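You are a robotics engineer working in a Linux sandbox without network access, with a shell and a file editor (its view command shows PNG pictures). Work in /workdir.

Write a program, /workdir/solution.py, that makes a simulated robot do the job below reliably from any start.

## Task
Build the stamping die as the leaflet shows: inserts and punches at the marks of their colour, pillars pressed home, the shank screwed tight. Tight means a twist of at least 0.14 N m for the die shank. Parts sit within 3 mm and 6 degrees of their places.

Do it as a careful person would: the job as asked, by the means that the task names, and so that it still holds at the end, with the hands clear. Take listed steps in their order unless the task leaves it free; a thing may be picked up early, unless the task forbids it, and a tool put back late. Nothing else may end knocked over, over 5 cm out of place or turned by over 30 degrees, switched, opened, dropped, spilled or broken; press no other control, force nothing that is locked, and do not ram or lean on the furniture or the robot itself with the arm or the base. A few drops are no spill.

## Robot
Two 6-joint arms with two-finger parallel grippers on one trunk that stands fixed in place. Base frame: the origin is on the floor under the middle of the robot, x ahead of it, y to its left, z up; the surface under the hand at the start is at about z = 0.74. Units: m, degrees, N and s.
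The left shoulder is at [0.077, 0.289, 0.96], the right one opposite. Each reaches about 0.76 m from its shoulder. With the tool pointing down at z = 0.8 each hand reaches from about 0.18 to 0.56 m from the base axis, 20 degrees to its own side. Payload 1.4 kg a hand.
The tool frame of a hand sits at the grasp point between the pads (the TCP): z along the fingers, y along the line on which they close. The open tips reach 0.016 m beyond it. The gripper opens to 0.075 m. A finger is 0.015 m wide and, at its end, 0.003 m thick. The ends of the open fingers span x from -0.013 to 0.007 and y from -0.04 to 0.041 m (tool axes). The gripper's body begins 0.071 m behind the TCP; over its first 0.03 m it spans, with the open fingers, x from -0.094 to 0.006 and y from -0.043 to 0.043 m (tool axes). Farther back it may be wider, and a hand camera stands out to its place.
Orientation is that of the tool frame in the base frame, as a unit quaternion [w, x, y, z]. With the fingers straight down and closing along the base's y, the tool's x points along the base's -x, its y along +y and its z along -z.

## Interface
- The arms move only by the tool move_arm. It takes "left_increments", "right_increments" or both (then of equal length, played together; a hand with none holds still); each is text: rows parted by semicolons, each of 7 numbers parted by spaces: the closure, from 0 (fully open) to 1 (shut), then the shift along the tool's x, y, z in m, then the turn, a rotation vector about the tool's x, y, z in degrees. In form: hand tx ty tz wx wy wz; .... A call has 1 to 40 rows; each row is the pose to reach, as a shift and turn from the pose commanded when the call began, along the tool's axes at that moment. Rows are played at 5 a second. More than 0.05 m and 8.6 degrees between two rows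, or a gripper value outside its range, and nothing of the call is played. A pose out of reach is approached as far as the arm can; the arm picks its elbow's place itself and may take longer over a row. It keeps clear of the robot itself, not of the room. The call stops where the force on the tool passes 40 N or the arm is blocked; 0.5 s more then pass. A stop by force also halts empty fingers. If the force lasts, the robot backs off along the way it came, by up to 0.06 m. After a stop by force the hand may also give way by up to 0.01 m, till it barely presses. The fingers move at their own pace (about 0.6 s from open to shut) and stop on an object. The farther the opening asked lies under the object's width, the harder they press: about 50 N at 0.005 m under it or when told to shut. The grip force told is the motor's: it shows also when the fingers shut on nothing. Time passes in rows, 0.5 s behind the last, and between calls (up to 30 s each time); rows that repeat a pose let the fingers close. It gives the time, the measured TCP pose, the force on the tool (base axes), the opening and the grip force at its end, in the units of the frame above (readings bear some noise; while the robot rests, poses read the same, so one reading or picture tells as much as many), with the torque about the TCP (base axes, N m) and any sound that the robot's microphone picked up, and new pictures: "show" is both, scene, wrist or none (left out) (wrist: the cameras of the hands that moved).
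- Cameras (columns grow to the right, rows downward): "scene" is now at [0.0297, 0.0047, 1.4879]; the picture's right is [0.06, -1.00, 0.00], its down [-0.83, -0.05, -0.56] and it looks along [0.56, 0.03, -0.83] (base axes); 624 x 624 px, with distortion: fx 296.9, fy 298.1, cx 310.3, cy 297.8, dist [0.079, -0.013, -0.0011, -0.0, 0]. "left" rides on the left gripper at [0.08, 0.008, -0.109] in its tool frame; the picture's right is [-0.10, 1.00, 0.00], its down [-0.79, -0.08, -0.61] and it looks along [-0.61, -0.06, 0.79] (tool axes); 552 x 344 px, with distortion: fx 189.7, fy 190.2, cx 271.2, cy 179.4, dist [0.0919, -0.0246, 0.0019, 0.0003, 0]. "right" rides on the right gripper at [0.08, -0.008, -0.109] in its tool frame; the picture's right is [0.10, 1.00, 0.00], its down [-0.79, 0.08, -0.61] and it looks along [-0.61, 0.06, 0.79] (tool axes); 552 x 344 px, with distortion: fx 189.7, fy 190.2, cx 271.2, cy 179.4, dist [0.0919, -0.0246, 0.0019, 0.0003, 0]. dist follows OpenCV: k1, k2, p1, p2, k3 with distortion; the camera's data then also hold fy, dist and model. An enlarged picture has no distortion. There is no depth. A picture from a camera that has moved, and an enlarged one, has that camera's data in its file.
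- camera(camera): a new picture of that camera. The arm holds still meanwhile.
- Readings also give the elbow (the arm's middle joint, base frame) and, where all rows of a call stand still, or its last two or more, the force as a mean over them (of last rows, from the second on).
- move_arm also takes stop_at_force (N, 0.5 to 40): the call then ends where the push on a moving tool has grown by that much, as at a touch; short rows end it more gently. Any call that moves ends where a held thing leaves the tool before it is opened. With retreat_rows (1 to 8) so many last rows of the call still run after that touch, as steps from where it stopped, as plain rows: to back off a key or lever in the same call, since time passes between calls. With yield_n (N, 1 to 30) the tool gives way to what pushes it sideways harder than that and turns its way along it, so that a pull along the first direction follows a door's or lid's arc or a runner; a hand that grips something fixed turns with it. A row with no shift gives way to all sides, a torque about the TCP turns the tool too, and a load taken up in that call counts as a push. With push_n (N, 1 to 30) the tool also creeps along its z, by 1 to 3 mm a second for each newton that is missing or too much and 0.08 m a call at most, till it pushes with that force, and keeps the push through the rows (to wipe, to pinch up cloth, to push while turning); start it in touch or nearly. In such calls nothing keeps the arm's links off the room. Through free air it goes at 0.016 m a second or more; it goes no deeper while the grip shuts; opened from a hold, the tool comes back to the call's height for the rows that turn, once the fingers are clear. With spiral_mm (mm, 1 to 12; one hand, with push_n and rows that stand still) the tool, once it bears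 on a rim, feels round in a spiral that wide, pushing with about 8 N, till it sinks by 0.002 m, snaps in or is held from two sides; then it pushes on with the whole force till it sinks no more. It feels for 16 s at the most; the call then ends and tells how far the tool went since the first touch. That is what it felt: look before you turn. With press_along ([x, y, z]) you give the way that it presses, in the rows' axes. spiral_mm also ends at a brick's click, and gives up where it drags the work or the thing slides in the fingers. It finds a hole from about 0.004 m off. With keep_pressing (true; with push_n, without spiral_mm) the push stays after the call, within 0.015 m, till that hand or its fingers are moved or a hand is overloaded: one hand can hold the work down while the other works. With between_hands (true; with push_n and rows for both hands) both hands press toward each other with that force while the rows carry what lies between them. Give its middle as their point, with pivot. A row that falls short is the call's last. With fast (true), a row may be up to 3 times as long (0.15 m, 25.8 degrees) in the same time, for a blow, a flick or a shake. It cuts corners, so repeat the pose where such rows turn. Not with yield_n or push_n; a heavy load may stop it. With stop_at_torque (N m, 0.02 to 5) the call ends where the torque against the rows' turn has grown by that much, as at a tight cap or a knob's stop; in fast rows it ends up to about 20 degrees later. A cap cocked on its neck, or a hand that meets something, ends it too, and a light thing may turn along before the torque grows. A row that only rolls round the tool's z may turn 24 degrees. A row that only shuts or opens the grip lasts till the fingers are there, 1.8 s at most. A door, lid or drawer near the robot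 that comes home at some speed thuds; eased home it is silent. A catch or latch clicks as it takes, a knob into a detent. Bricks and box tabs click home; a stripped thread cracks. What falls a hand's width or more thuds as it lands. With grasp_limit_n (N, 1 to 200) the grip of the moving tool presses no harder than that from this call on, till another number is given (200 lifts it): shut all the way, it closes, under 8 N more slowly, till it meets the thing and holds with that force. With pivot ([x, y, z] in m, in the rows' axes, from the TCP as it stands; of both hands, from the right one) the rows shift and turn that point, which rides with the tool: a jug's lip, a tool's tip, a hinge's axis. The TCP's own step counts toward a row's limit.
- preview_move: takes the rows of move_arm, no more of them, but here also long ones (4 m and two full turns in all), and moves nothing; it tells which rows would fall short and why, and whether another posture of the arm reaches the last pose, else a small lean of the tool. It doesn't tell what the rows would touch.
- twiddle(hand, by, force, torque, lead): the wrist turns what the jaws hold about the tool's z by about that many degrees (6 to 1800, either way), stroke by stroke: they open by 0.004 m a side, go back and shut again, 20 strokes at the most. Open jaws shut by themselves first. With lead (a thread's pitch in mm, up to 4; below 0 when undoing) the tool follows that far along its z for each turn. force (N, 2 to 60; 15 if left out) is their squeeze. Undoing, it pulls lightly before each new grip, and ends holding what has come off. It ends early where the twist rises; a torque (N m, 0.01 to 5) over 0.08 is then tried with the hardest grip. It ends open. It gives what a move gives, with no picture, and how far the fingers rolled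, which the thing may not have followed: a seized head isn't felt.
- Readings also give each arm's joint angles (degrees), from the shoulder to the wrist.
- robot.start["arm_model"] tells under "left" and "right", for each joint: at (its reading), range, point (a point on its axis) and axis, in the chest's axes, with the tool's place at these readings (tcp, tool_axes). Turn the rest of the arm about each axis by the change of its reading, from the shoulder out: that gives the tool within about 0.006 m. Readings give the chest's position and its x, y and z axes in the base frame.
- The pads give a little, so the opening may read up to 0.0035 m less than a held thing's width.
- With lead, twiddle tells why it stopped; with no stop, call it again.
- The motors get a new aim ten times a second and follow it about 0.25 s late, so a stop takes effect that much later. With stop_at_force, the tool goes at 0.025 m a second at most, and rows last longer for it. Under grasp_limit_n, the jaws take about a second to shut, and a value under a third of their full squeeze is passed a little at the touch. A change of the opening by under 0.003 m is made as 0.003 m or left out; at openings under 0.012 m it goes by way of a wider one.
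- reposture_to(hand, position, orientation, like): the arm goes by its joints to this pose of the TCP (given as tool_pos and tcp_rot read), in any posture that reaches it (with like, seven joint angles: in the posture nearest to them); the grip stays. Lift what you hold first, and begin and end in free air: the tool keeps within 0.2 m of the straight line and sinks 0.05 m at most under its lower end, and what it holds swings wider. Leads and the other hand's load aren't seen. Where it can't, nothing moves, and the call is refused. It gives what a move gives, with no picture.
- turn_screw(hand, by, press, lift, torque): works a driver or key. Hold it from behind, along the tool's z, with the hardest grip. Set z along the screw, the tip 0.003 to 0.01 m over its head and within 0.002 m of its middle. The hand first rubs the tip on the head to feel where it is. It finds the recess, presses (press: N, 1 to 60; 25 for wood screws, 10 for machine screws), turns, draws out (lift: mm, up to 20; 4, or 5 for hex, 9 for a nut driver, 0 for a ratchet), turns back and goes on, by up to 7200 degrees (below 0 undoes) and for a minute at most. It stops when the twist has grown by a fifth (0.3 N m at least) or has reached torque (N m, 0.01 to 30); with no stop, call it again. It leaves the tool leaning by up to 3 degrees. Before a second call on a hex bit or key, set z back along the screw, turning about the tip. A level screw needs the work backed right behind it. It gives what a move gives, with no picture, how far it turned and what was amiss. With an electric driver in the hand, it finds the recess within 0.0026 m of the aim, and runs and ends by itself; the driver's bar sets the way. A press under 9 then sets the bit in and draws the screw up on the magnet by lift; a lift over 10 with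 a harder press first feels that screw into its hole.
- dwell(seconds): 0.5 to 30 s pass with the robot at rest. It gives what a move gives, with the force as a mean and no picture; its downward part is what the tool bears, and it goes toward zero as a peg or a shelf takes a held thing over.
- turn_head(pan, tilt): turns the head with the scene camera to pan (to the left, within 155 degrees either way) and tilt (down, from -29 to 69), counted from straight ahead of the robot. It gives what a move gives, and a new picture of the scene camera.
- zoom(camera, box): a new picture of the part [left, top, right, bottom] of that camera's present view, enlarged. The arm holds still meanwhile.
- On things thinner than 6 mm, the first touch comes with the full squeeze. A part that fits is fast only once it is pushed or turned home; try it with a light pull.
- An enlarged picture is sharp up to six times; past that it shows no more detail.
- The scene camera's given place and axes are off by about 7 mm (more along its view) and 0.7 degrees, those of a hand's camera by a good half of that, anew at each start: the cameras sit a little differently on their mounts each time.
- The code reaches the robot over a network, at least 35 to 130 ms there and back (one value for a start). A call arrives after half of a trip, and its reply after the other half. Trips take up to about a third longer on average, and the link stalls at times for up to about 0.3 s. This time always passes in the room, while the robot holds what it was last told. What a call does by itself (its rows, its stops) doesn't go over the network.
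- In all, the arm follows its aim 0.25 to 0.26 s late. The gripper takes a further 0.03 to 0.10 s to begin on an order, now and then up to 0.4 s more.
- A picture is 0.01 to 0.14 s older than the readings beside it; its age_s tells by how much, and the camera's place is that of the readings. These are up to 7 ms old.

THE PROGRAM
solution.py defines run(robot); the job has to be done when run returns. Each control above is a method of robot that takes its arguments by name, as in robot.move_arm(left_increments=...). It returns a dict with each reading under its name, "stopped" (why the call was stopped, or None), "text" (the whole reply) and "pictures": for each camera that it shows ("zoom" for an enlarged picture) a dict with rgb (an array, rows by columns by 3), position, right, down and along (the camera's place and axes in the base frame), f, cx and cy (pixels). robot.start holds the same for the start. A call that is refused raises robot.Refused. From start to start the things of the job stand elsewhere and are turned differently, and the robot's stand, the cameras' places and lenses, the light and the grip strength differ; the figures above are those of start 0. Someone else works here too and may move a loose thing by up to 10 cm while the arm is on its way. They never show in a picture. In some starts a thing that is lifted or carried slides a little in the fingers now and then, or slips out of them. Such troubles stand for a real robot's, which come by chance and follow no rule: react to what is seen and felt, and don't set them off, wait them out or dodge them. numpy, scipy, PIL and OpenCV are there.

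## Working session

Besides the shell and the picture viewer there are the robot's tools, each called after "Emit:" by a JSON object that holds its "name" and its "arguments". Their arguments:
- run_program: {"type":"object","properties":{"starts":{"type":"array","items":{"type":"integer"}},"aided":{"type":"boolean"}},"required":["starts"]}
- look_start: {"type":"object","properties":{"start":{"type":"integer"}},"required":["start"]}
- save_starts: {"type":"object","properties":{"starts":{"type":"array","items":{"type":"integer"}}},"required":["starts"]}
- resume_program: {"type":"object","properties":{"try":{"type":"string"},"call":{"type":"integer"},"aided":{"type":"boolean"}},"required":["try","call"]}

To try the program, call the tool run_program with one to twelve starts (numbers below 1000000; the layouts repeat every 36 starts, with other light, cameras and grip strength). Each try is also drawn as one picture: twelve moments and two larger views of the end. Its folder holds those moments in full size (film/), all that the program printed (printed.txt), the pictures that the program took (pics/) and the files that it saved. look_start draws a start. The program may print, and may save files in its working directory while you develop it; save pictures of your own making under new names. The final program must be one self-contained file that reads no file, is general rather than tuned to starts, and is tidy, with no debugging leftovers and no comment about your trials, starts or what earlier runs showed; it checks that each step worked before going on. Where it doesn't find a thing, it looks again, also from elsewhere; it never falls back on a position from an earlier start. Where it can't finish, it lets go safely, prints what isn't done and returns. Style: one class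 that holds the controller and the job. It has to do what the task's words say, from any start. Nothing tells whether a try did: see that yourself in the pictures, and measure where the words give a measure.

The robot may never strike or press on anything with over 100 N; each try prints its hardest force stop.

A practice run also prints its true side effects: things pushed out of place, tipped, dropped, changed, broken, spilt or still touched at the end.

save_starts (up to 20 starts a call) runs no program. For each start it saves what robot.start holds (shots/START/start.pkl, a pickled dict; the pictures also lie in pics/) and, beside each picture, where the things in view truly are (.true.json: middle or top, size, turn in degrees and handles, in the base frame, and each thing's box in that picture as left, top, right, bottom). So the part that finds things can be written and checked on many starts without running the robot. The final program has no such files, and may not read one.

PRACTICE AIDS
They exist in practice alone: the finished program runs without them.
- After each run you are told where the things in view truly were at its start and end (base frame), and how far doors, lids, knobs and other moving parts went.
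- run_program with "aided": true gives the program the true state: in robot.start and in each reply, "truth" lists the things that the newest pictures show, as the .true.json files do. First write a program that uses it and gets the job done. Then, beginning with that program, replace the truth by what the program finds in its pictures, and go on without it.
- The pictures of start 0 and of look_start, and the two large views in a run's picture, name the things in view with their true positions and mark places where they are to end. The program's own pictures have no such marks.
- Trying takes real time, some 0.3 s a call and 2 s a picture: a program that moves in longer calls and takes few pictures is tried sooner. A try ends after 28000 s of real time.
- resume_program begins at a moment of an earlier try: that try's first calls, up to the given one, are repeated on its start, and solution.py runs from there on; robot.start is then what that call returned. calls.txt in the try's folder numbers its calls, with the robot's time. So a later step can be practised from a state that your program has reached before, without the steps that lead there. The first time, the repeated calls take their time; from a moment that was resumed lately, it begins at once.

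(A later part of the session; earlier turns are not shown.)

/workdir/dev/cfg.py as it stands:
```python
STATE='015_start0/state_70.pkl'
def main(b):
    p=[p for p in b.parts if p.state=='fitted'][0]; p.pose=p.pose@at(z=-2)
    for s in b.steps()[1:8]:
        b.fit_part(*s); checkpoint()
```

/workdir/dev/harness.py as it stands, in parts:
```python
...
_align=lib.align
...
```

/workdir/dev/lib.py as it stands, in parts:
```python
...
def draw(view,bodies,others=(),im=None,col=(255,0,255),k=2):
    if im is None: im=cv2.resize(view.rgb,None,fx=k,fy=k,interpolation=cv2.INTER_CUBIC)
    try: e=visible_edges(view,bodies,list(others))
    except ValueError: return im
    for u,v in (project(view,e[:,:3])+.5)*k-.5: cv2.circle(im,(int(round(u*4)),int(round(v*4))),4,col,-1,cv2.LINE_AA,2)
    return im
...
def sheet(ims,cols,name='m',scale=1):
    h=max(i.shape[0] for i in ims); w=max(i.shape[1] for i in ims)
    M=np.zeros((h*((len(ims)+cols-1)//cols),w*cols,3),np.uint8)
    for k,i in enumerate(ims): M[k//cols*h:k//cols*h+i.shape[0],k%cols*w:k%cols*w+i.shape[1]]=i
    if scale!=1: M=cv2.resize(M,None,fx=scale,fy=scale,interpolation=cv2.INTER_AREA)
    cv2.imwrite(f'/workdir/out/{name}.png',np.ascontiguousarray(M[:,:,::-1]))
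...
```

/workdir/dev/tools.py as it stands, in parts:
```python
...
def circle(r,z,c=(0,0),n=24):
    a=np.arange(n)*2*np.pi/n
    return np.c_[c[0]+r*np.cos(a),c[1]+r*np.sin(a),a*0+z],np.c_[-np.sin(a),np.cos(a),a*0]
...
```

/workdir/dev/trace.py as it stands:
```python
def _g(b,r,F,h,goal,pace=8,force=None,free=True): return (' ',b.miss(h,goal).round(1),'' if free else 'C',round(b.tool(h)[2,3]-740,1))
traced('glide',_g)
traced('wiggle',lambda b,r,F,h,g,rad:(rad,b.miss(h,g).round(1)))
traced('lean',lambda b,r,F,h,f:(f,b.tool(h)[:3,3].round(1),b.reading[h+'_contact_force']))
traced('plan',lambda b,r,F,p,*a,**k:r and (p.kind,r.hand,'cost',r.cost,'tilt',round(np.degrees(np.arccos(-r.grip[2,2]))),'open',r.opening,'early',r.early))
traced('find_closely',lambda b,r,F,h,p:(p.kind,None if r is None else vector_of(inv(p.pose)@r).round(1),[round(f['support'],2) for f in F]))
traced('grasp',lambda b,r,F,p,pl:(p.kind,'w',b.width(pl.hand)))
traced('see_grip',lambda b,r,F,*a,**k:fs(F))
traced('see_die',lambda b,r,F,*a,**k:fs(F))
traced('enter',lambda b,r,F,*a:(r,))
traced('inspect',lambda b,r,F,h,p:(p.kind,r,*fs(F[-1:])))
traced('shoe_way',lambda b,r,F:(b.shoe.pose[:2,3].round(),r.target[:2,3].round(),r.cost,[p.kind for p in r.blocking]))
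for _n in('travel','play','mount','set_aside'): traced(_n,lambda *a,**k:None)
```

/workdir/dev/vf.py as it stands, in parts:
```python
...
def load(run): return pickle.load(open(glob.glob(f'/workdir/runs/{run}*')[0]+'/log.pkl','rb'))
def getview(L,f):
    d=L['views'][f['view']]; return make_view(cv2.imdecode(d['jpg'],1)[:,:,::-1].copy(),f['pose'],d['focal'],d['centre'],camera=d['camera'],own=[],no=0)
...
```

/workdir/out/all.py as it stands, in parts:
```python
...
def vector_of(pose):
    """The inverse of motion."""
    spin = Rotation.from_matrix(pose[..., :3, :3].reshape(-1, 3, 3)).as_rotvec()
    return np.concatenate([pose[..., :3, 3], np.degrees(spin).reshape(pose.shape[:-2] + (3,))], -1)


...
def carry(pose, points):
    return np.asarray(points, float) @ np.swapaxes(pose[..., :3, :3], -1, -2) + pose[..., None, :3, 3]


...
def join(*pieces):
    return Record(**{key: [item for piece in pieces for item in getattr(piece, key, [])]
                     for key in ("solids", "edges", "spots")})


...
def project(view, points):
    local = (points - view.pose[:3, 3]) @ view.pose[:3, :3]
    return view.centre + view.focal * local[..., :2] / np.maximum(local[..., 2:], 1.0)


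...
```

View /workdir/out/m.png

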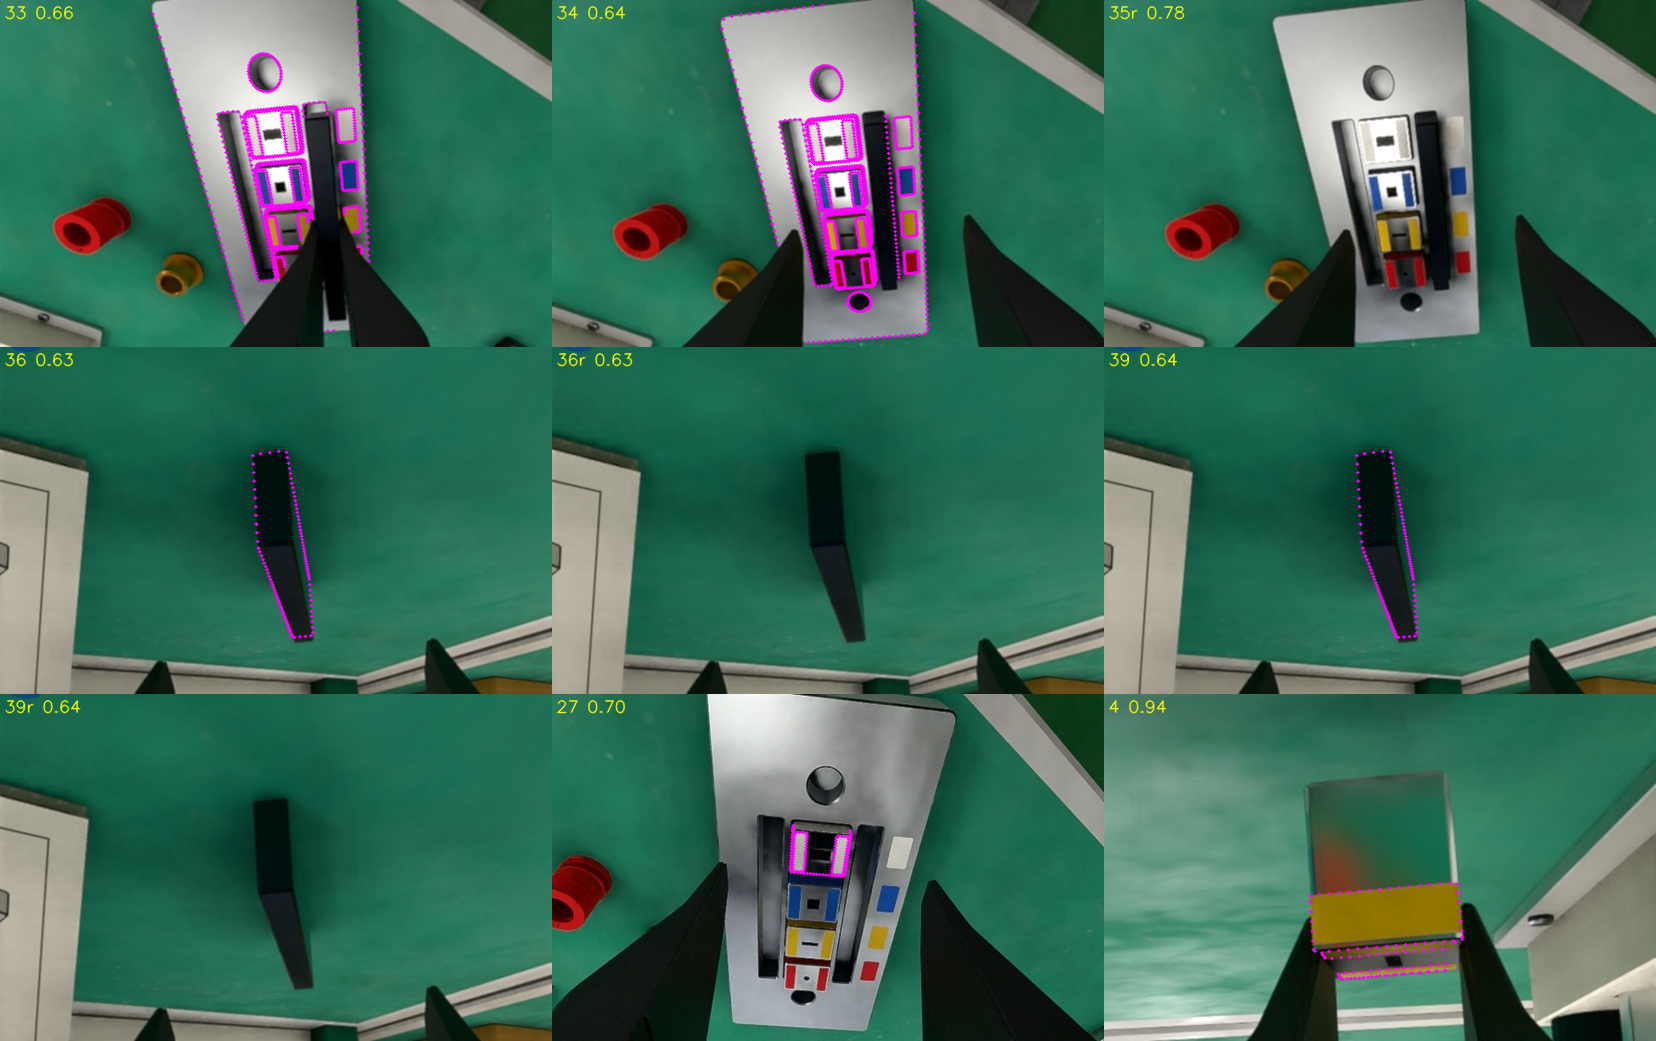

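```bash
cd /workdir/dev && cat > s5.py <<'E'
from vf import *
L=load('017'); ims=[]
for n in (10,26):
    f=L['fits'][n]; v=getview(L,f); S=f['move']@f['bodies'][0][1]; k=3
    im=cv2.resize(v.rgb,None,fx=k,fy=k,interpolation=cv2.INTER_CUBIC); im=(255*(im/255.)**.6).astype(np.uint8)
    for z,col in((15,(255,0,255)),(8,(255,255,0)),(4,(0,255,255))):
        sh=join(*[rim(100.6,10.6,1,z,(0,y)) for y in SLOTS if z>5],*[rim(14,14,7,z,(x,0)) for x in POSTS])
        for u,w in (project(v,carry(S,np.vstack(sh.edges)[::2,:3]))+.5)*k-.5: cv2.circle(im,(int(u),int(w)),1,col,-1)
    ims.append(im[:,450:1250])
sheet(ims,2)
E
python3 s5.py
```

```text
(no output)
```

View /workdir/out/m.png

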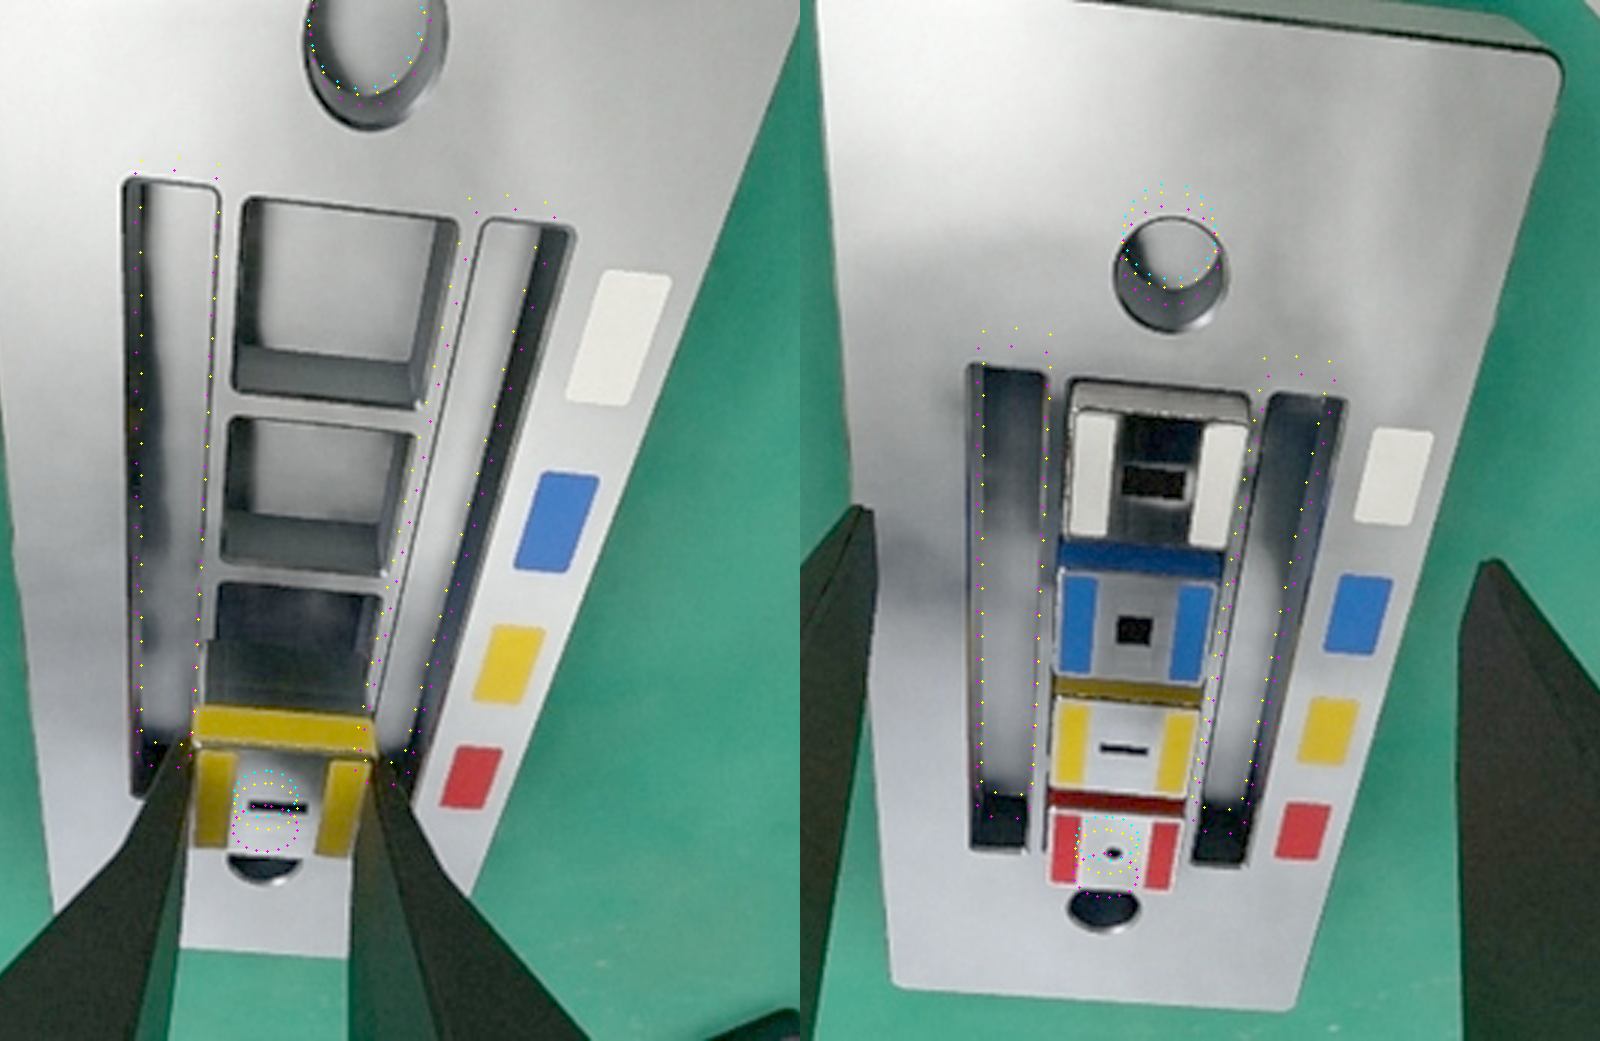

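```bash
cd /workdir/dev && cat > s6.py <<'E'
from vf import *
import harness
L=load('017'); ims=[]
f=L['fits'][35]; v=getview(L,f); P=f['bodies'][0][1]; sh=SHAPES['guide']
for sp in ((.5,.5,3,.4,.4,.4),(.7,.5,6,.5,5,.4)):
    r=harness._align(v,[(sh,P)],f['others'],P,sp); print(vector_of(inv(P)@r.move@P),r.support)
    im=draw(v,[(sh,r.move@P)],f['others'],k=3); ims.append((255*(im/255.)**.6).astype(np.uint8)[250:950,750:1200])
ims.append((255*(cv2.resize(v.rgb,None,fx=3,fy=3,interpolation=cv2.INTER_CUBIC)/255.)**.5).astype(np.uint8)[250:950,750:1200])
sheet(ims,3)
E
python3 s6.py; ls ../runs/017_start0/film
```

```text
[ 0.56  0.02  2.64  0.01  0.18 -0.01] 0.7826858689926303
[ 0.28  0.03  2.3  -0.05  2.16  0.03] 0.7889306203604296
00_169s.png
01_180s.png
02_203s.png
03_218s.png
04_230s.png
05_242s.png
06_269s.png
07_283s.png
08_299s.png
09_317s.png
10_356s.png
11_358s.png
```

View /workdir/out/m.png

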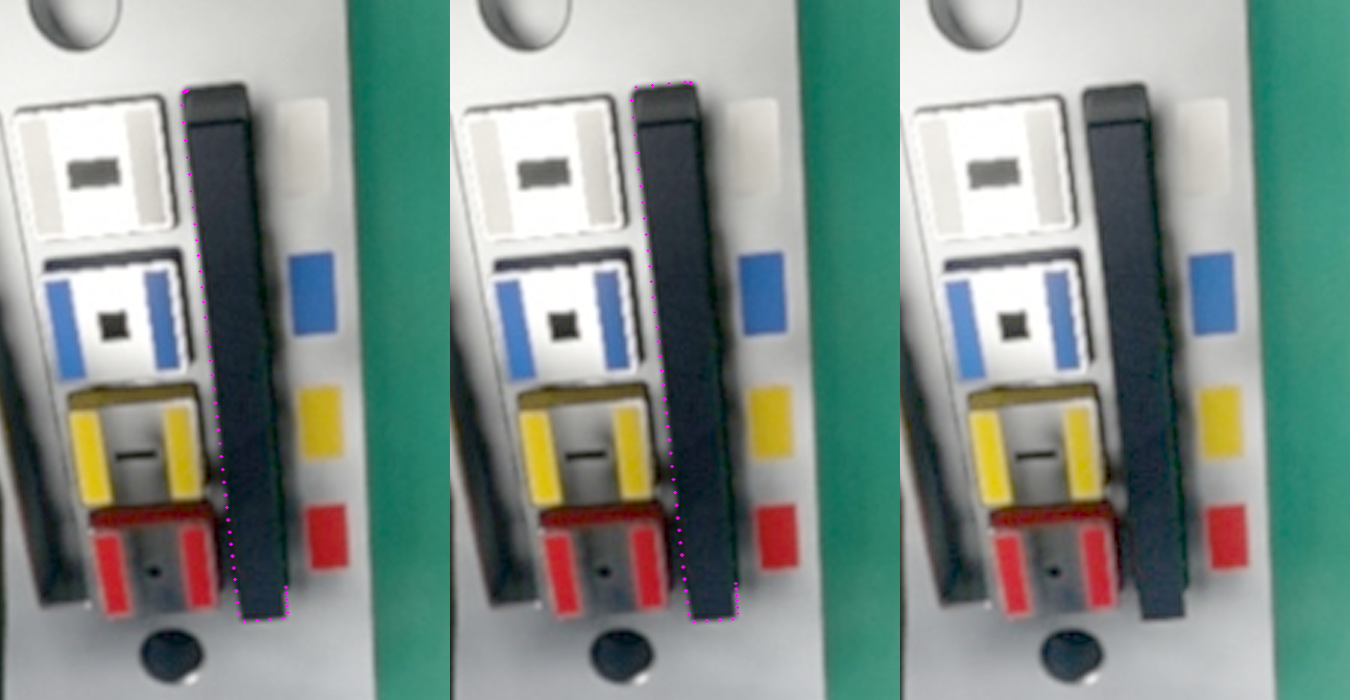

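```bash
cd /workdir; ls; ls src dev; wc -l src/*.py; cat src/a_geometry.py src/b_shapes.py
```

```text
dev
lay.py
out
pics
runs
shots
solution.py
src
start0
dev:
__pycache__
c1.py
c2.py
cal0.py
cfg.py
ex.py
f1.py
g1.py
harness.py
k1.py
kin.py
lib.py
m1.py
m2.py
m3.py
mont.py
reach.py
s1.py
s2.py
s3.py
s4.py
s5.py
s6.py
t1.py
t2.py
t3.py
t4.py
t5.py
t6.py
t7.py
t8.py
t9.py
tools.py
trace.py
tt
tune.py
vf.py

src:
a_geometry.py
b_shapes.py
c_vision.py
d_robot.py
e_look.py
f_handle.py
g_job.py
  113 src/a_geometry.py
  178 src/b_shapes.py
  228 src/c_vision.py
  281 src/d_robot.py
  219 src/e_look.py
  199 src/f_handle.py
  102 src/g_job.py
 1320 total
"""Builds the stamping die shown on the leaflet. Lengths are in mm, angles in degrees, forces in N."""

import itertools
from types import SimpleNamespace as Record

import cv2
import numpy as np
from scipy.optimize import least_squares, linear_sum_assignment
from scipy.spatial import ConvexHull
from scipy.spatial.transform import Rotation

inv = np.linalg.inv
norm = np.linalg.norm
TABLE = 740.0
UP = np.array([0.0, 0.0, 1.0])


# ---------------------------------------------------------------- poses (4 x 4, or stacks of them)

def motion(vector):
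    """The pose made of a shift and a rotation vector."""
    vector = np.asarray(vector, float)
    flat = vector.reshape(-1, 6)
    pose = np.tile(np.eye(4), (len(flat), 1, 1))
    pose[:, :3, :3] = Rotation.from_rotvec(np.radians(flat[:, 3:])).as_matrix()
    pose[:, :3, 3] = flat[:, :3]
    return pose.reshape(vector.shape[:-1] + (4, 4))


def vector_of(pose):
    """The inverse of motion."""
    spin = Rotation.from_matrix(pose[..., :3, :3].reshape(-1, 3, 3)).as_rotvec()
    return np.concatenate([pose[..., :3, 3], np.degrees(spin).reshape(pose.shape[:-2] + (3,))], -1)


def at(x=0.0, y=0.0, z=0.0, roll=0.0, pitch=0.0, yaw=0.0):
    """A shift and a turn about one of the axes."""
    return motion(np.stack(np.broadcast_arrays(x, y, z, roll, pitch, yaw), -1))


def carry(pose, points):
    return np.asarray(points, float) @ np.swapaxes(pose[..., :3, :3], -1, -2) + pose[..., None, :3, 3]


def heading(pose):
    return np.degrees(np.arctan2(pose[1, 0], pose[0, 0]))


def unit(vectors):
    return vectors / np.maximum(norm(vectors, axis=-1, keepdims=True), 1e-9)


# ---------------------------------------------------------------- arm kinematics

SHOULDERS = {"left": np.array([60.0, 300.0, 960.0]), "right": np.array([60.0, -300.0, 960.0])}
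JOINT_LOW = np.array([-140, -84, 24, -84, -80, -113])
JOINT_HIGH = np.array([140, 114, 170, 84, 80, 113])
JOINT_AXES = (2, 1, 1, 1, 0, 2)
LINKS = np.array([[0, 0, 0], [20, 0, 0], [0, 0, 264], [-60, 0, 245], [0, 0, 74], [0, 0, 0], [44, 0, 166.3]])


def frames(hand, joints):
    """The frames of the six joints and, last, of the tool."""
    joints = np.asarray(joints, float)
    chain = [at(*SHOULDERS[hand])]
    for index, axis in enumerate(JOINT_AXES):
        step = np.zeros(joints.shape)
        step[..., :3], step[..., 3 + axis] = LINKS[index], joints[..., index]
        chain.append(chain[-1] @ motion(step))
    return chain[1:] + [chain[-1] @ at(*LINKS[-1])]


def forward(hand, joints):
    return frames(hand, joints)[-1]


def inverse(hand, pose):
    """Joint angles for tool poses, elbow up; NaN where the arm is too short."""
    across, along = pose[..., :3, 0], pose[..., :3, 2]
    wrist = pose[..., :3, 3] - pose[..., :3, :3] @ LINKS[-1] - SHOULDERS[hand]
    swing = np.arctan2(wrist[..., 1], wrist[..., 0])
    outward = np.stack([np.cos(swing), np.sin(swing), 0 * swing], -1)
    pitch = np.arctan2((along * outward).sum(-1), -along[..., 2])
    radius = np.hypot(wrist[..., 0], wrist[..., 1]) - LINKS[1, 0] - LINKS[4, 2] * np.sin(pitch)
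    height = wrist[..., 2] + LINKS[4, 2] * np.cos(pitch)
    upper, fore, span = LINKS[2, 2], norm(LINKS[3]), np.hypot(radius, height)
    with np.errstate(invalid="ignore"):
        lift = np.arctan2(radius, height) - np.arccos((upper**2 + span**2 - fore**2) / (2 * upper * span))
        elbow = np.arccos((span**2 - upper**2 - fore**2) / (2 * upper * fore)) - np.arctan2(*LINKS[3, ::2])
        lean = -np.arcsin((along * np.cross(UP, outward)).sum(-1))
    back = -outward * np.cos(pitch)[..., None] - UP * np.sin(pitch)[..., None]
    roll = np.arctan2((np.cross(back, across) * along).sum(-1), (back * across).sum(-1))
    return np.degrees(np.stack([swing, lift, elbow, np.pi - pitch - lift - elbow, lean, roll], -1))


def slack(joints):
    """The distance to the nearest joint limit; negative beyond it or out of reach."""
    return np.nan_to_num(np.minimum(joints - JOINT_LOW, JOINT_HIGH - joints).min(-1), nan=-99)


def jacobian(hand, joints):
    """Shift of the tool (mm) and its turn (rad) for each radian of each joint."""
    chain = frames(hand, joints)
    axes = np.stack([frame[..., :3, axis] for frame, axis in zip(chain, JOINT_AXES)], -2)
    arms = np.stack([chain[-1][..., :3, 3] - frame[..., :3, 3] for frame in chain[:-1]], -2)
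    return np.concatenate([np.cross(axes, arms), axes], -1)


def pointing(yaw, tilt):
    """Fingers down, closing across the heading yaw, and leaning forward by tilt."""
    return at(yaw=yaw) @ at(pitch=180 - np.asarray(tilt, float))


# ---------------------------------------------------------------- shapes
# A shape has convex solids (to hide things and to collide with), edges (point, direction)
# and spots of known colour (point, normal, colour). Its origin is the middle of its underside.

COLOURS = ("table", "red", "yellow", "blue", "grey", "black", "bronze")


def outline(length, width, radius, z=0.0, centre=(0, 0)):
    """The corners of a rounded rectangle; a circle where the radius is half the width."""
    arc = np.radians(np.linspace(0, 90, 9 if radius > 4.5 else 3))
    quarters = [np.c_[sx * (length / 2 - radius) + radius * np.cos(arc + k * np.pi / 2),
                      sy * (width / 2 - radius) + radius * np.sin(arc + k * np.pi / 2), 0 * arc]
                for k, (sx, sy) in enumerate([(1, 1), (-1, 1), (-1, -1), (1, -1)])]
    return np.vstack(quarters) + [*centre, z]


def trace(corners, step):
    """Points and directions at even steps round a closed polygon."""
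    sides = np.roll(corners, -1, 0) - corners
    ends = np.cumsum(norm(sides, axis=1))
    count = max(int(ends[-1] / step), 8)
    way = (np.arange(count) + 0.5) * ends[-1] / count
    side = np.searchsorted(ends, way)
    directions = unit(sides[side])
    return np.c_[corners[side] + sides[side] - directions * (ends[side] - way)[:, None], directions]


def solid(corners, crisp=True):
    """A convex body; its silhouette is a usable edge if it is crisp."""
    planes = np.unique(ConvexHull(corners).equations.round(3), axis=0)
    if len(planes) > 18:
        angles = np.arange(16) * np.pi / 8
        normals = np.vstack([np.c_[np.cos(angles), np.sin(angles), 0 * angles], UP, -UP])
        planes = np.c_[normals, -(corners @ normals.T).max(0)]
    return Record(solids=[Record(corners=corners, planes=planes, crisp=crisp)])


def rim(length, width, radius, z, centre=(0, 0)):
    return Record(edges=[trace(outline(length, width, radius, z, centre), 1.0 + length / 60)])


def spots(colour, length, width, radius, z, centre=(0, 0), facing=0):
    """A ring of spots on a level face, or on one that faces outward (1) or inward (-1)."""
    ring = trace(outline(length, width, radius, z, centre), (length + width) / 12 + 1)
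    normals = facing * np.cross(ring[:, 3:], UP) if facing else np.tile(UP, (len(ring), 1))
    return Record(spots=[np.c_[ring[:, :3], normals, np.full(len(ring), COLOURS.index(colour))]])


def join(*pieces):
    return Record(**{key: [item for piece in pieces for item in getattr(piece, key, [])]
                     for key in ("solids", "edges", "spots")})


def block(length, width, radius, low, high, top=None, side=None, bevel=0.0, centre=(0, 0), crisp=True):
    """An upright prism with the colours of its top and sides; bare metal sides have none."""
    face = (length - 2 * bevel, width - 2 * bevel, max(radius - bevel, 0))
    corners = [outline(*face, high, centre)] + [outline(length, width, radius, z, centre) for z in (low, high - bevel)]
    inset = min(width / 10, 2.5)
    pieces = [solid(np.vstack(corners), crisp)]
    if top:
        pieces.append(spots(top, face[0] - 2 * inset, face[1] - 2 * inset, max(face[2] - inset, 0), high, centre))
    if side:
        pieces += [spots(side, length, width, radius, low + (high - low) * share, centre, 1) for share in (0.25, 0.75)]
    return join(*pieces)


def patch(colour, length, width, z, centre):
    return join(rim(length, width, 0.8, z, centre), spots(colour, length * 0.7, width * 0.4, 0, z, centre))


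def halo(length, width, radius, high, gap=3.0):
    """The table that shows round a thing: beyond its top and before its foot."""
    ring = (length + 2 * gap, width + 2 * gap, radius + gap)
    return join(spots("table", *ring, high, facing=-1), spots("table", *ring, 0, facing=1))


STATIONS = (-39, -13, 13, 39)
MARKS = ("red", "yellow", "blue", "grey")
MARK_ROW = -37.1
POSTS = (-66, 66)
SLOTS = (-22.1, 22.1)
RACK_PLACES = (-126, -84, -42, 0, 42, 84, 126)
FINGER = np.array([(15, -6.7, 2.7), (-12.2, -26.3, 7.5), (-40, -46, 19), (-68, -66, 25)])  # z, back edge, thickness


def plate(colour, thickness, mouth, openings, side=None):
    return join(block(166, 56, 4, 0, thickness, colour, side, crisp=bool(side)), rim(165.4, 55.4, 4, thickness),
                *[rim(mouth, mouth, mouth / 2, thickness, (x, 0)) for x in POSTS], *openings, halo(166, 56, 4, thickness))


def insert(colour):
    return join(block(21, 25, 1.2, 0, 17, crisp=False), block(21, 25, 1.2, 17, 25, side=colour, bevel=0.6),
                *[patch(colour, 19, 5.3, 25, (0, y)) for y in (-8.9, 8.9)], halo(21, 25, 1.2, 25))


def punch(colour):
    return join(block(9, 13, 1, 0, 55, crisp=False), block(15, 19, 1, 55, 67, colour, colour, bevel=0.3))


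def fingers(opening):
    """Both fingers in the tool's frame, each a thin tip on a thick root, with their outlines."""
    pieces = []
    for side in (-1, 1):
        def corner(level, back, outer):
            z, rear, thickness = FINGER[level]
            return [rear if back else 6, side * (opening / 2 + outer * thickness), z]

        for levels in ((0, 1), (1, 2, 3)):
            pieces.append(solid(np.array([corner(*key) for key in itertools.product(levels, (0, 1), (0, 1))]), False))
        line = [corner(*key) for key in ((1, 1, 0), (0, 1, 0), (0, 0, 0), (0, 0, 1), (1, 0, 1), (2, 0, 1))]
        pieces.append(Record(edges=[trace(np.array(line + line[-2:0:-1]), 2.0)]))
    return join(*pieces)


def leaflet():
    """A board that leans back from its lower edge, with the prop behind it."""
    board = at(pitch=-60)
    corners = np.vstack([carry(board, outline(305, 428, 0, 0, (152.5, 0))), outline(170, 428, 0, 0, (85, 0))])
    paper = carry(board, trace(outline(60, 420, 0, 0, (34, 0)), 20)[:, :3])
    table = [(-6, y, 0) for y in range(-200, 201, 20)] + [(x, y, 0) for x in range(0, 40, 5) for y in (-222, 222)]
    marks = [np.c_[points, np.tile([*UP, COLOURS.index(colour)], (len(points), 1))]
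             for points, colour in ((paper, "grey"), (table, "table"))]
    return join(solid(corners), Record(spots=marks))


def skin(shape, step):
    """Points all over the surfaces of a shape's solids, about a step apart."""
    points = []
    for piece in shape.solids:
        for triangle in piece.corners[ConvexHull(piece.corners).simplices]:
            count = int(np.ptp(triangle, axis=0).max() / step) + 1
            shares = [(i, j, count - i - j) for i in range(count + 1) for j in range(count + 1 - i)]
            points.append(np.array(shares) / count @ triangle)
    points = np.vstack(points)
    return points[np.unique(np.round(points / (0.7 * step)), axis=0, return_index=True)[1]]


def clearance(points, bodies, enough=25.0):
    """The smallest gap between the points and the bodies, up to enough."""
    points = points.reshape(-1, 3)
    gap = enough
    for shape, pose in bodies:
        corners = carry(pose, np.vstack([piece.corners for piece in shape.solids]))
        near = points[points[:, 2] < corners[:, 2].max() + enough]
        near = carry(inv(pose), near[((near > corners.min(0) - enough) & (near < corners.max(0) + enough)).all(1)])
        for piece in shape.solids:
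            gap = (near @ piece.planes[:, :3].T + piece.planes[:, 3]).max(1).min(initial=gap)
    return gap


PUNCH_SLOTS = [rim(11.3, 15.3, 1.2, 10, (x, 0)) for x in STATIONS]
SHAPES = {
    "shoe": join(block(196, 92, 4, 0, 24, "grey", crisp=False), rim(195.3, 91.2, 4, 24), halo(196, 92, 4, 24),
                 *[rim(23, 27.2, 2, 24, (x, 0)) for x in STATIONS],
                 *[rim(102.2, 12.3, 2, 24, (0, y)) for y in SLOTS],
                 *[rim(15.8, 15.8, 7.9, 24, (x, 0)) for x in POSTS],
                 *[rim(15.8, 8.9, 0.8, 24, (x, MARK_ROW)) for x in STATIONS]),
    "rack": join(block(294, 30, 1.5, 4, 32, "grey", "grey", bevel=0.5), block(294, 46, 2, 0, 4), halo(294, 46, 2, 4)),
    "leaflet": leaflet(),
    "guide": join(block(100, 10, 0.5, 0, 28, "black", "black"), halo(100, 10, 0, 28)),
    "pillar": join(block(14, 14, 7, 0, 116, bevel=2), rim(10, 10, 5, 116)),
    "stripper": plate("grey", 10, 17, PUNCH_SLOTS),
    "holder": plate("black", 10, 23.5, PUNCH_SLOTS, "black"),
    "top plate": plate("blue", 14, 17, [rim(12.8, 12.8, 6.4, 14)], "blue"),
    "spring": join(block(26, 26, 13, 0, 32, "red", "red"), rim(15.4, 15.4, 7.7, 32), halo(26, 26, 13, 32)),
    "bush": join(block(28, 28, 14, 0, 3.5, "bronze"), block(21, 21, 10.5, 3.5, 22, "bronze", bevel=1.2),
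                 rim(15.4, 15.4, 7.7, 22), rim(28, 28, 14, 3.5), halo(28, 28, 14, 3.5)),
    "shank": join(block(10, 10, 5, 0, 12, crisp=False), block(27.5, 27.5, 13.75, 12, 29, side="black"),
                  block(20, 20, 10, 29, 51, bevel=1.5), rim(17, 17, 8.5, 51)),
    **{colour + " insert": insert(colour) for colour in MARKS},
    **{colour + " punch": punch(colour) for colour in MARKS},
}
PALM = join(block(100, 92, 10, -130, -69, centre=(-44, 0)), block(76, 76, 38, -205, -130, centre=(-44, 0)),
            block(44, 50, 4, -140, -92, centre=(84, 0)), block(70, 24, 2, -140, -112, centre=(35, 0)))
PALM_SKIN = skin(PALM, 12)
TRUNK = (block(235, 830, 5, 865, 897, centre=(38, 0)), at())
```

```bash
cd /workdir; cat src/c_vision.py
```

```text
# ---------------------------------------------------------------- vision
# A view has a picture, the camera's pose and its pinhole figures. A body is (shape, pose).

def project(view, points):
    local = (points - view.pose[:3, 3]) @ view.pose[:3, :3]
    return view.centre + view.focal * local[..., :2] / np.maximum(local[..., 2:], 1.0)


def inside(view, pixels, border=0):
    return ((pixels >= border) & (pixels <= np.array(view.rgb.shape[1::-1]) - 1 - border)).all(-1)


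def read_maps(maps, layers, pixels):
    columns, rows = np.moveaxis((pixels + 0.5).astype(np.int32), -1, 0)
    return maps[layers, rows.clip(0, maps.shape[1] - 1), columns.clip(0, maps.shape[2] - 1)]


def colour_maps(image):
    """How much each pixel looks like each of COLOURS, from 0 to 1."""
    hue, saturation, value = cv2.split(cv2.cvtColor(image, cv2.COLOR_RGB2HSV))

    def above(values, low, high):
        return np.clip((values - low) / (high - low), 0, 1)

    def tint(middle, width):
        return above(np.abs((hue - middle + 180) % 360 - 180), width + 8, width) * above(saturation, 0.28, 0.42)

    green = image[..., 1][(tint(160, 22) > 0.5) & (value > 50)]
    level = np.median(green) if green.size > 0.05 * hue.size else 110.0
    lit = above(value / level, 0.42, 0.58)
    return np.stack([tint(160, 24) * above(value / level, 0.3, 0.45), tint(357, 14) * above(value, 25, 45),
                     tint(50, 8) * above(value / level, 0.7, 1.0), tint(214, 16) * lit,
                     above(saturation, 0.36, 0.22) * lit, 1 - lit, tint(45, 25) * above(value, 15, 30)])


def edge_maps(image):
    """Edge strength for eight directions of the edge's normal."""
    dx, dy = (cv2.Sobel(image, cv2.CV_32F, *order, scale=1 / 8) for order in ((1, 0), (0, 1)))
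    xx, xy, yy = (np.einsum("ijk,ijk->ij", a, b) for a, b in ((dx, dx), (dx, dy), (dy, dy)))
    turns = [(float(np.cos(angle)), float(np.sin(angle))) for angle in np.arange(8) * np.pi / 8]
    maps = [np.tanh(np.sqrt(np.abs(c * c * xx + 2 * c * s * xy + s * s * yy)) / 11) for c, s in turns]
    return [np.maximum(maps[k] - 0.7 * maps[k - 4], 0) for k in range(8)]


def hidden(points, eye, bodies, margin):
    """Which points lie behind one of the bodies, grown by the margin."""
    blocked = np.zeros(len(points), bool)
    for shape, pose in bodies:
        local = carry(inv(pose), np.vstack([points, eye]))
        for piece in shape.solids:
            heights = local @ piece.planes[:, :3].T + piece.planes[:, 3] - margin
            start, rise = heights[:-1], heights[-1] - heights[:-1]
            crossing = -start / np.where(np.abs(rise) < 1e-9, 1e-9, rise)
            entry = np.where(rise <= -1e-9, crossing, 0).max(1, initial=0)
            blocked |= entry < np.where(rise > -1e-9, crossing, 1).min(1, initial=1)
    return blocked


def cover(view, bodies, grow=2):
    """The pixels that the bodies take up."""
    mask = np.zeros(view.rgb.shape[:2], np.uint8)
    for shape, pose in bodies:
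        for piece in shape.solids:
            corners = carry(pose, piece.corners)
            depths = (corners - view.pose[:3, 3]) @ view.pose[:3, 2] - 20
            ahead, behind = corners[depths > 0], corners[depths <= 0]
            shares = depths[depths > 0][:, None] / (depths[depths > 0][:, None] - depths[depths <= 0])
            cuts = ahead[:, None] + shares[..., None] * (behind - ahead[:, None])
            if len(ahead):
                pixels = project(view, np.vstack([ahead, cuts.reshape(-1, 3)]))
                cv2.fillConvexPoly(mask, cv2.convexHull(pixels.round().astype(np.int32)), 1)
    return cv2.dilate(mask, np.ones((2 * grow + 1,) * 2, np.uint8)) > 0


def visible_edges(view, bodies, others):
    """Points and directions of the bodies' rims and silhouettes that the view shows."""
    found = []
    for shape, pose in bodies:
        edges = list(shape.edges)
        for piece in shape.solids:
            if piece.crisp:
                pixels = project(view, carry(pose, piece.corners)).astype(np.float32)
                hull = piece.corners[cv2.convexHull(pixels, returnPoints=False)[:, 0]]
                edges.append(trace(hull, 1.0 + np.ptp(hull, axis=0).max() / 60))
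        found += [np.c_[carry(pose, edge[:, :3]), edge[:, 3:] @ pose[:3, :3].T] for edge in edges]
    edges = np.vstack(found)
    edges = edges[inside(view, project(view, edges[:, :3]), 4)]
    eye = view.pose[:3, 3]
    return edges[~hidden(edges[:, :3], eye, bodies, -0.45) & ~hidden(edges[:, :3], eye, others, 0.8)]


def linearise(view, edges, pivot):
    """The edges' pixels and normals, and how the pixels follow a small motion about the pivot."""
    pixels = project(view, edges[:, :3])
    normals = unit(project(view, edges[:, :3] + 0.1 * edges[:, 3:]) - pixels)[:, ::-1] * [-1, 1]
    moved = project(view, carry(pivot @ motion(0.01 * np.eye(6)) @ inv(pivot), edges[:, :3]))
    return pixels, normals, (moved - pixels) / 0.01


def nearest_edges(image, pixels, normals, width):
    """The offset along each normal to the most likely edge, and that edge's strength."""
    offsets = np.linspace(-2.5, 2.5, 41) * width
    along = normals[:, None, ::-1] * [-1, 1]

    def profile(shift):
        grid = pixels[:, None] + (offsets + shift)[:, None] * normals[:, None]
        return sum(cv2.remap(image, (grid + k * along).astype(np.float32), None, cv2.INTER_LINEAR,
                             borderMode=cv2.BORDER_REPLICATE) for k in (-1, 0, 1)) / 3

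    slope = norm(profile(1) - profile(-1), axis=2) / 2
    before, middle, after = slope[:, :-2], slope[:, 1:-1], slope[:, 2:]
    peaks = np.tanh(middle / 10) * ((middle >= before) & (middle > after))
    best = np.arange(len(pixels)), (peaks * np.exp(-0.5 * (offsets[1:-1] / width) ** 2)).argmax(1)
    bend = np.maximum(2 * middle - before - after, 1e-6)[best]
    between = np.clip(0.5 * (after - before)[best] / bend, -0.5, 0.5)
    return offsets[1:-1][best[1]] + between * (offsets[1] - offsets[0]), peaks[best]


def align(view, bodies, others, pivot, spread):
    """Moves the bodies as one, about the pivot and within the spread, onto the picture's edges.

    Gives that move, the share of their edges that the picture bears out, and the information gained.
    """
    spread = np.asarray(spread, float)
    best = Record(move=np.eye(4), support=0.0, merit=-np.inf, information=np.zeros((6, 6)))
    edges = visible_edges(view, bodies, others)
    if len(edges) < 12:
        return best
    scale = view.focal / np.median(norm(edges[:, :3] - view.pose[:3, 3], axis=1))
    pixels, normals, slopes = linearise(view, edges[::len(edges) // 250 + 1], pivot)
    layers = np.round(np.arctan2(normals[:, 1], normals[:, 0]) * 8 / np.pi).astype(int) % 8
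    random = np.random.default_rng(0)
    stray = np.sqrt(np.mean(np.sum((spread[:, None] * (slopes * normals).sum(2)) ** 2, 0)))
    guesses = random.normal(size=(3000, 6))
    corner = np.maximum(pixels.min(0) - 5 * stray - 8, 0).astype(int)
    end = (pixels.max(0) + 5 * stray + 8).astype(int)
    for step in (0.4, 0.25, 0.15, 0.08):
        blur = max(0.4 * step * stray, 0.3 * scale, 1.0)
        maps = np.stack([cv2.GaussianBlur(layer[corner[1]:end[1], corner[0]:end[0]], (0, 0), blur) for layer in view.edges])
        scores = read_maps(maps, layers, pixels - corner + np.tensordot(guesses * spread, slopes, 1)).mean(1)
        leaders = guesses[np.argsort(-scores * np.exp(-0.006 * (guesses**2).sum(1)))[:30]]
        guesses = np.vstack([leaders, np.repeat(leaders, 40, 0) + step * random.normal(size=(1200, 6))])
    noise = np.hypot(0.4, 0.15 * scale)
    for state in (guesses[0] * spread, np.zeros(6)):
        for count, width in enumerate(np.array([4, 3, 2.2, 1.6, 1.6, 1.6]) * noise):
            move = pivot @ motion(state) @ inv(pivot)
            if count in (0, 3):
                edges = visible_edges(view, [(shape, move @ pose) for shape, pose in bodies], others)
                rest = np.c_[carry(inv(move), edges[:, :3]), edges[:, 3:] @ move[:3, :3]]
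            if len(rest) < 12:
                break
            edges = np.c_[carry(move, rest[:, :3]), rest[:, 3:] @ move[:3, :3].T]
            pixels, normals, slopes = linearise(view, edges, move @ pivot)
            slopes = (slopes * normals).sum(2).T
            offsets, strength = nearest_edges(view.smooth, pixels, normals, width)
            change = np.zeros(6)
            for _ in range(3):
                weights = strength / (1 + ((offsets - slopes @ change) / (0.6 * width)) ** 2) ** 2
                weights *= min(1.0, 8 / np.sqrt(len(edges)) / 2.5) / noise**2
                information = slopes.T * weights @ slopes
                change = np.linalg.solve(information + np.diag(spread**-2),
                                         slopes.T @ (weights * offsets) - state / spread**2)
            state = vector_of(motion(state) @ motion(change))
        else:
            support = np.mean(strength * np.exp(-0.5 * ((offsets - slopes @ change) / (1.5 * noise)) ** 2))
            merit = support - 0.004 * np.sum((state / spread) ** 2)
            if merit > best.merit:
                best = Record(move=pivot @ motion(state) @ inv(pivot), support=support, merit=merit,
                              information=information)
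    return best


def likeness(view, maps, shape, poses):
    """How well the colours in the picture suit the shape at each pose, from 0 to 1."""
    marks = np.vstack(shape.spots)
    points = carry(poses, marks[:, :3])
    normals = marks[:, 3:6] @ np.swapaxes(poses[..., :3, :3], -1, -2)
    facing = (normals * (view.pose[:3, 3] - points)).sum(-1) > 0
    pixels, colours = project(view, points), marks[:, 6].astype(int)
    values = np.where(inside(view, pixels), read_maps(maps, colours, pixels), 0.4)
    groups = (colours[:, None] == np.unique(colours)).astype(float)
    shares = ((values * facing) @ groups + 0.25) / (facing @ groups + 0.5)
    return np.exp(np.log(shares).mean(-1))


def masked_maps(view, others):
    """Colour maps that say nothing either way where other things are."""
    maps = view.colours.copy()
    maps[:, cover(view, others)] = 0.4
    return maps


def search(view, maps, shape, low, high, yaws):
    """Likely poses, best first, of a shape that stands on the table between two corners."""
    marks = np.vstack(shape.spots)
    own = marks[marks[:, 6] > 0]
    length, width = np.ptp(own[:, :2], axis=0)
    step = np.clip(min(length, width) / 4, 4.0, 14.0)
    places = np.stack(np.meshgrid(*[np.arange(a, b, step) for a, b in zip(low, high)]), -1).reshape(-1, 2)
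    middle = project(view, np.c_[places, np.full(len(places), TABLE + own[:, 2].mean())])
    scale = view.focal / norm(view.pose[:3, 3] - [*places.mean(0), TABLE])
    window = int(np.clip(width, 16, 90) * scale) + 1
    near = cv2.blur(np.float32(maps[np.bincount(own[:, 6].astype(int)).argmax()] > 0.5), (window, window))
    places = places[inside(view, middle) & (read_maps(near[None], 0, middle) > 0.12)]
    if not len(places):
        return []

    def rate(poses, layers=maps):
        return np.concatenate([likeness(view, layers, shape, poses[k:k + 500]) for k in range(0, len(poses), 500)])

    states = np.vstack([np.c_[places, np.full(len(places), yaw)] for yaw in yaws])
    poses = at(states[:, 0], states[:, 1], TABLE, yaw=states[:, 2])
    brush = np.ones((int((step + length / 16) * scale) | 1,) * 2, np.uint8)
    scores, seeds = rate(poses, np.stack([0.7 * cv2.dilate(layer, brush) + 0.3 * layer for layer in maps])), []
    while len(seeds) < 12 and scores.max() > 0:
        seeds.append(poses[scores.argmax()])
        scores[(np.abs(states - states[scores.argmax()]) < [2.5 * step, 2.5 * step, 38]).all(1)] = 0
    seeds, random = np.array(seeds), np.random.default_rng(0)
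    spread = np.array([max(step, length / 6), max(step, width / 6), 0, 0, 0, 15])
    for share in (0.8, 0.6, 0.8, 0.4, 0.6, 0.3, 0.15, 0.06):
        steps = share * spread * random.normal(size=(60, 6)) * (random.random((60, 6)) < 0.6)
        trials = seeds[:, None] @ motion(np.vstack([np.zeros(6), steps]))
        scores = rate(trials.reshape(-1, 4, 4)).reshape(len(seeds), -1)
        seeds = trials[np.arange(len(seeds)), scores.argmax(1)]
    order = np.argsort(-scores.max(1))
    return list(zip(scores.max(1)[order], seeds[order]))
```

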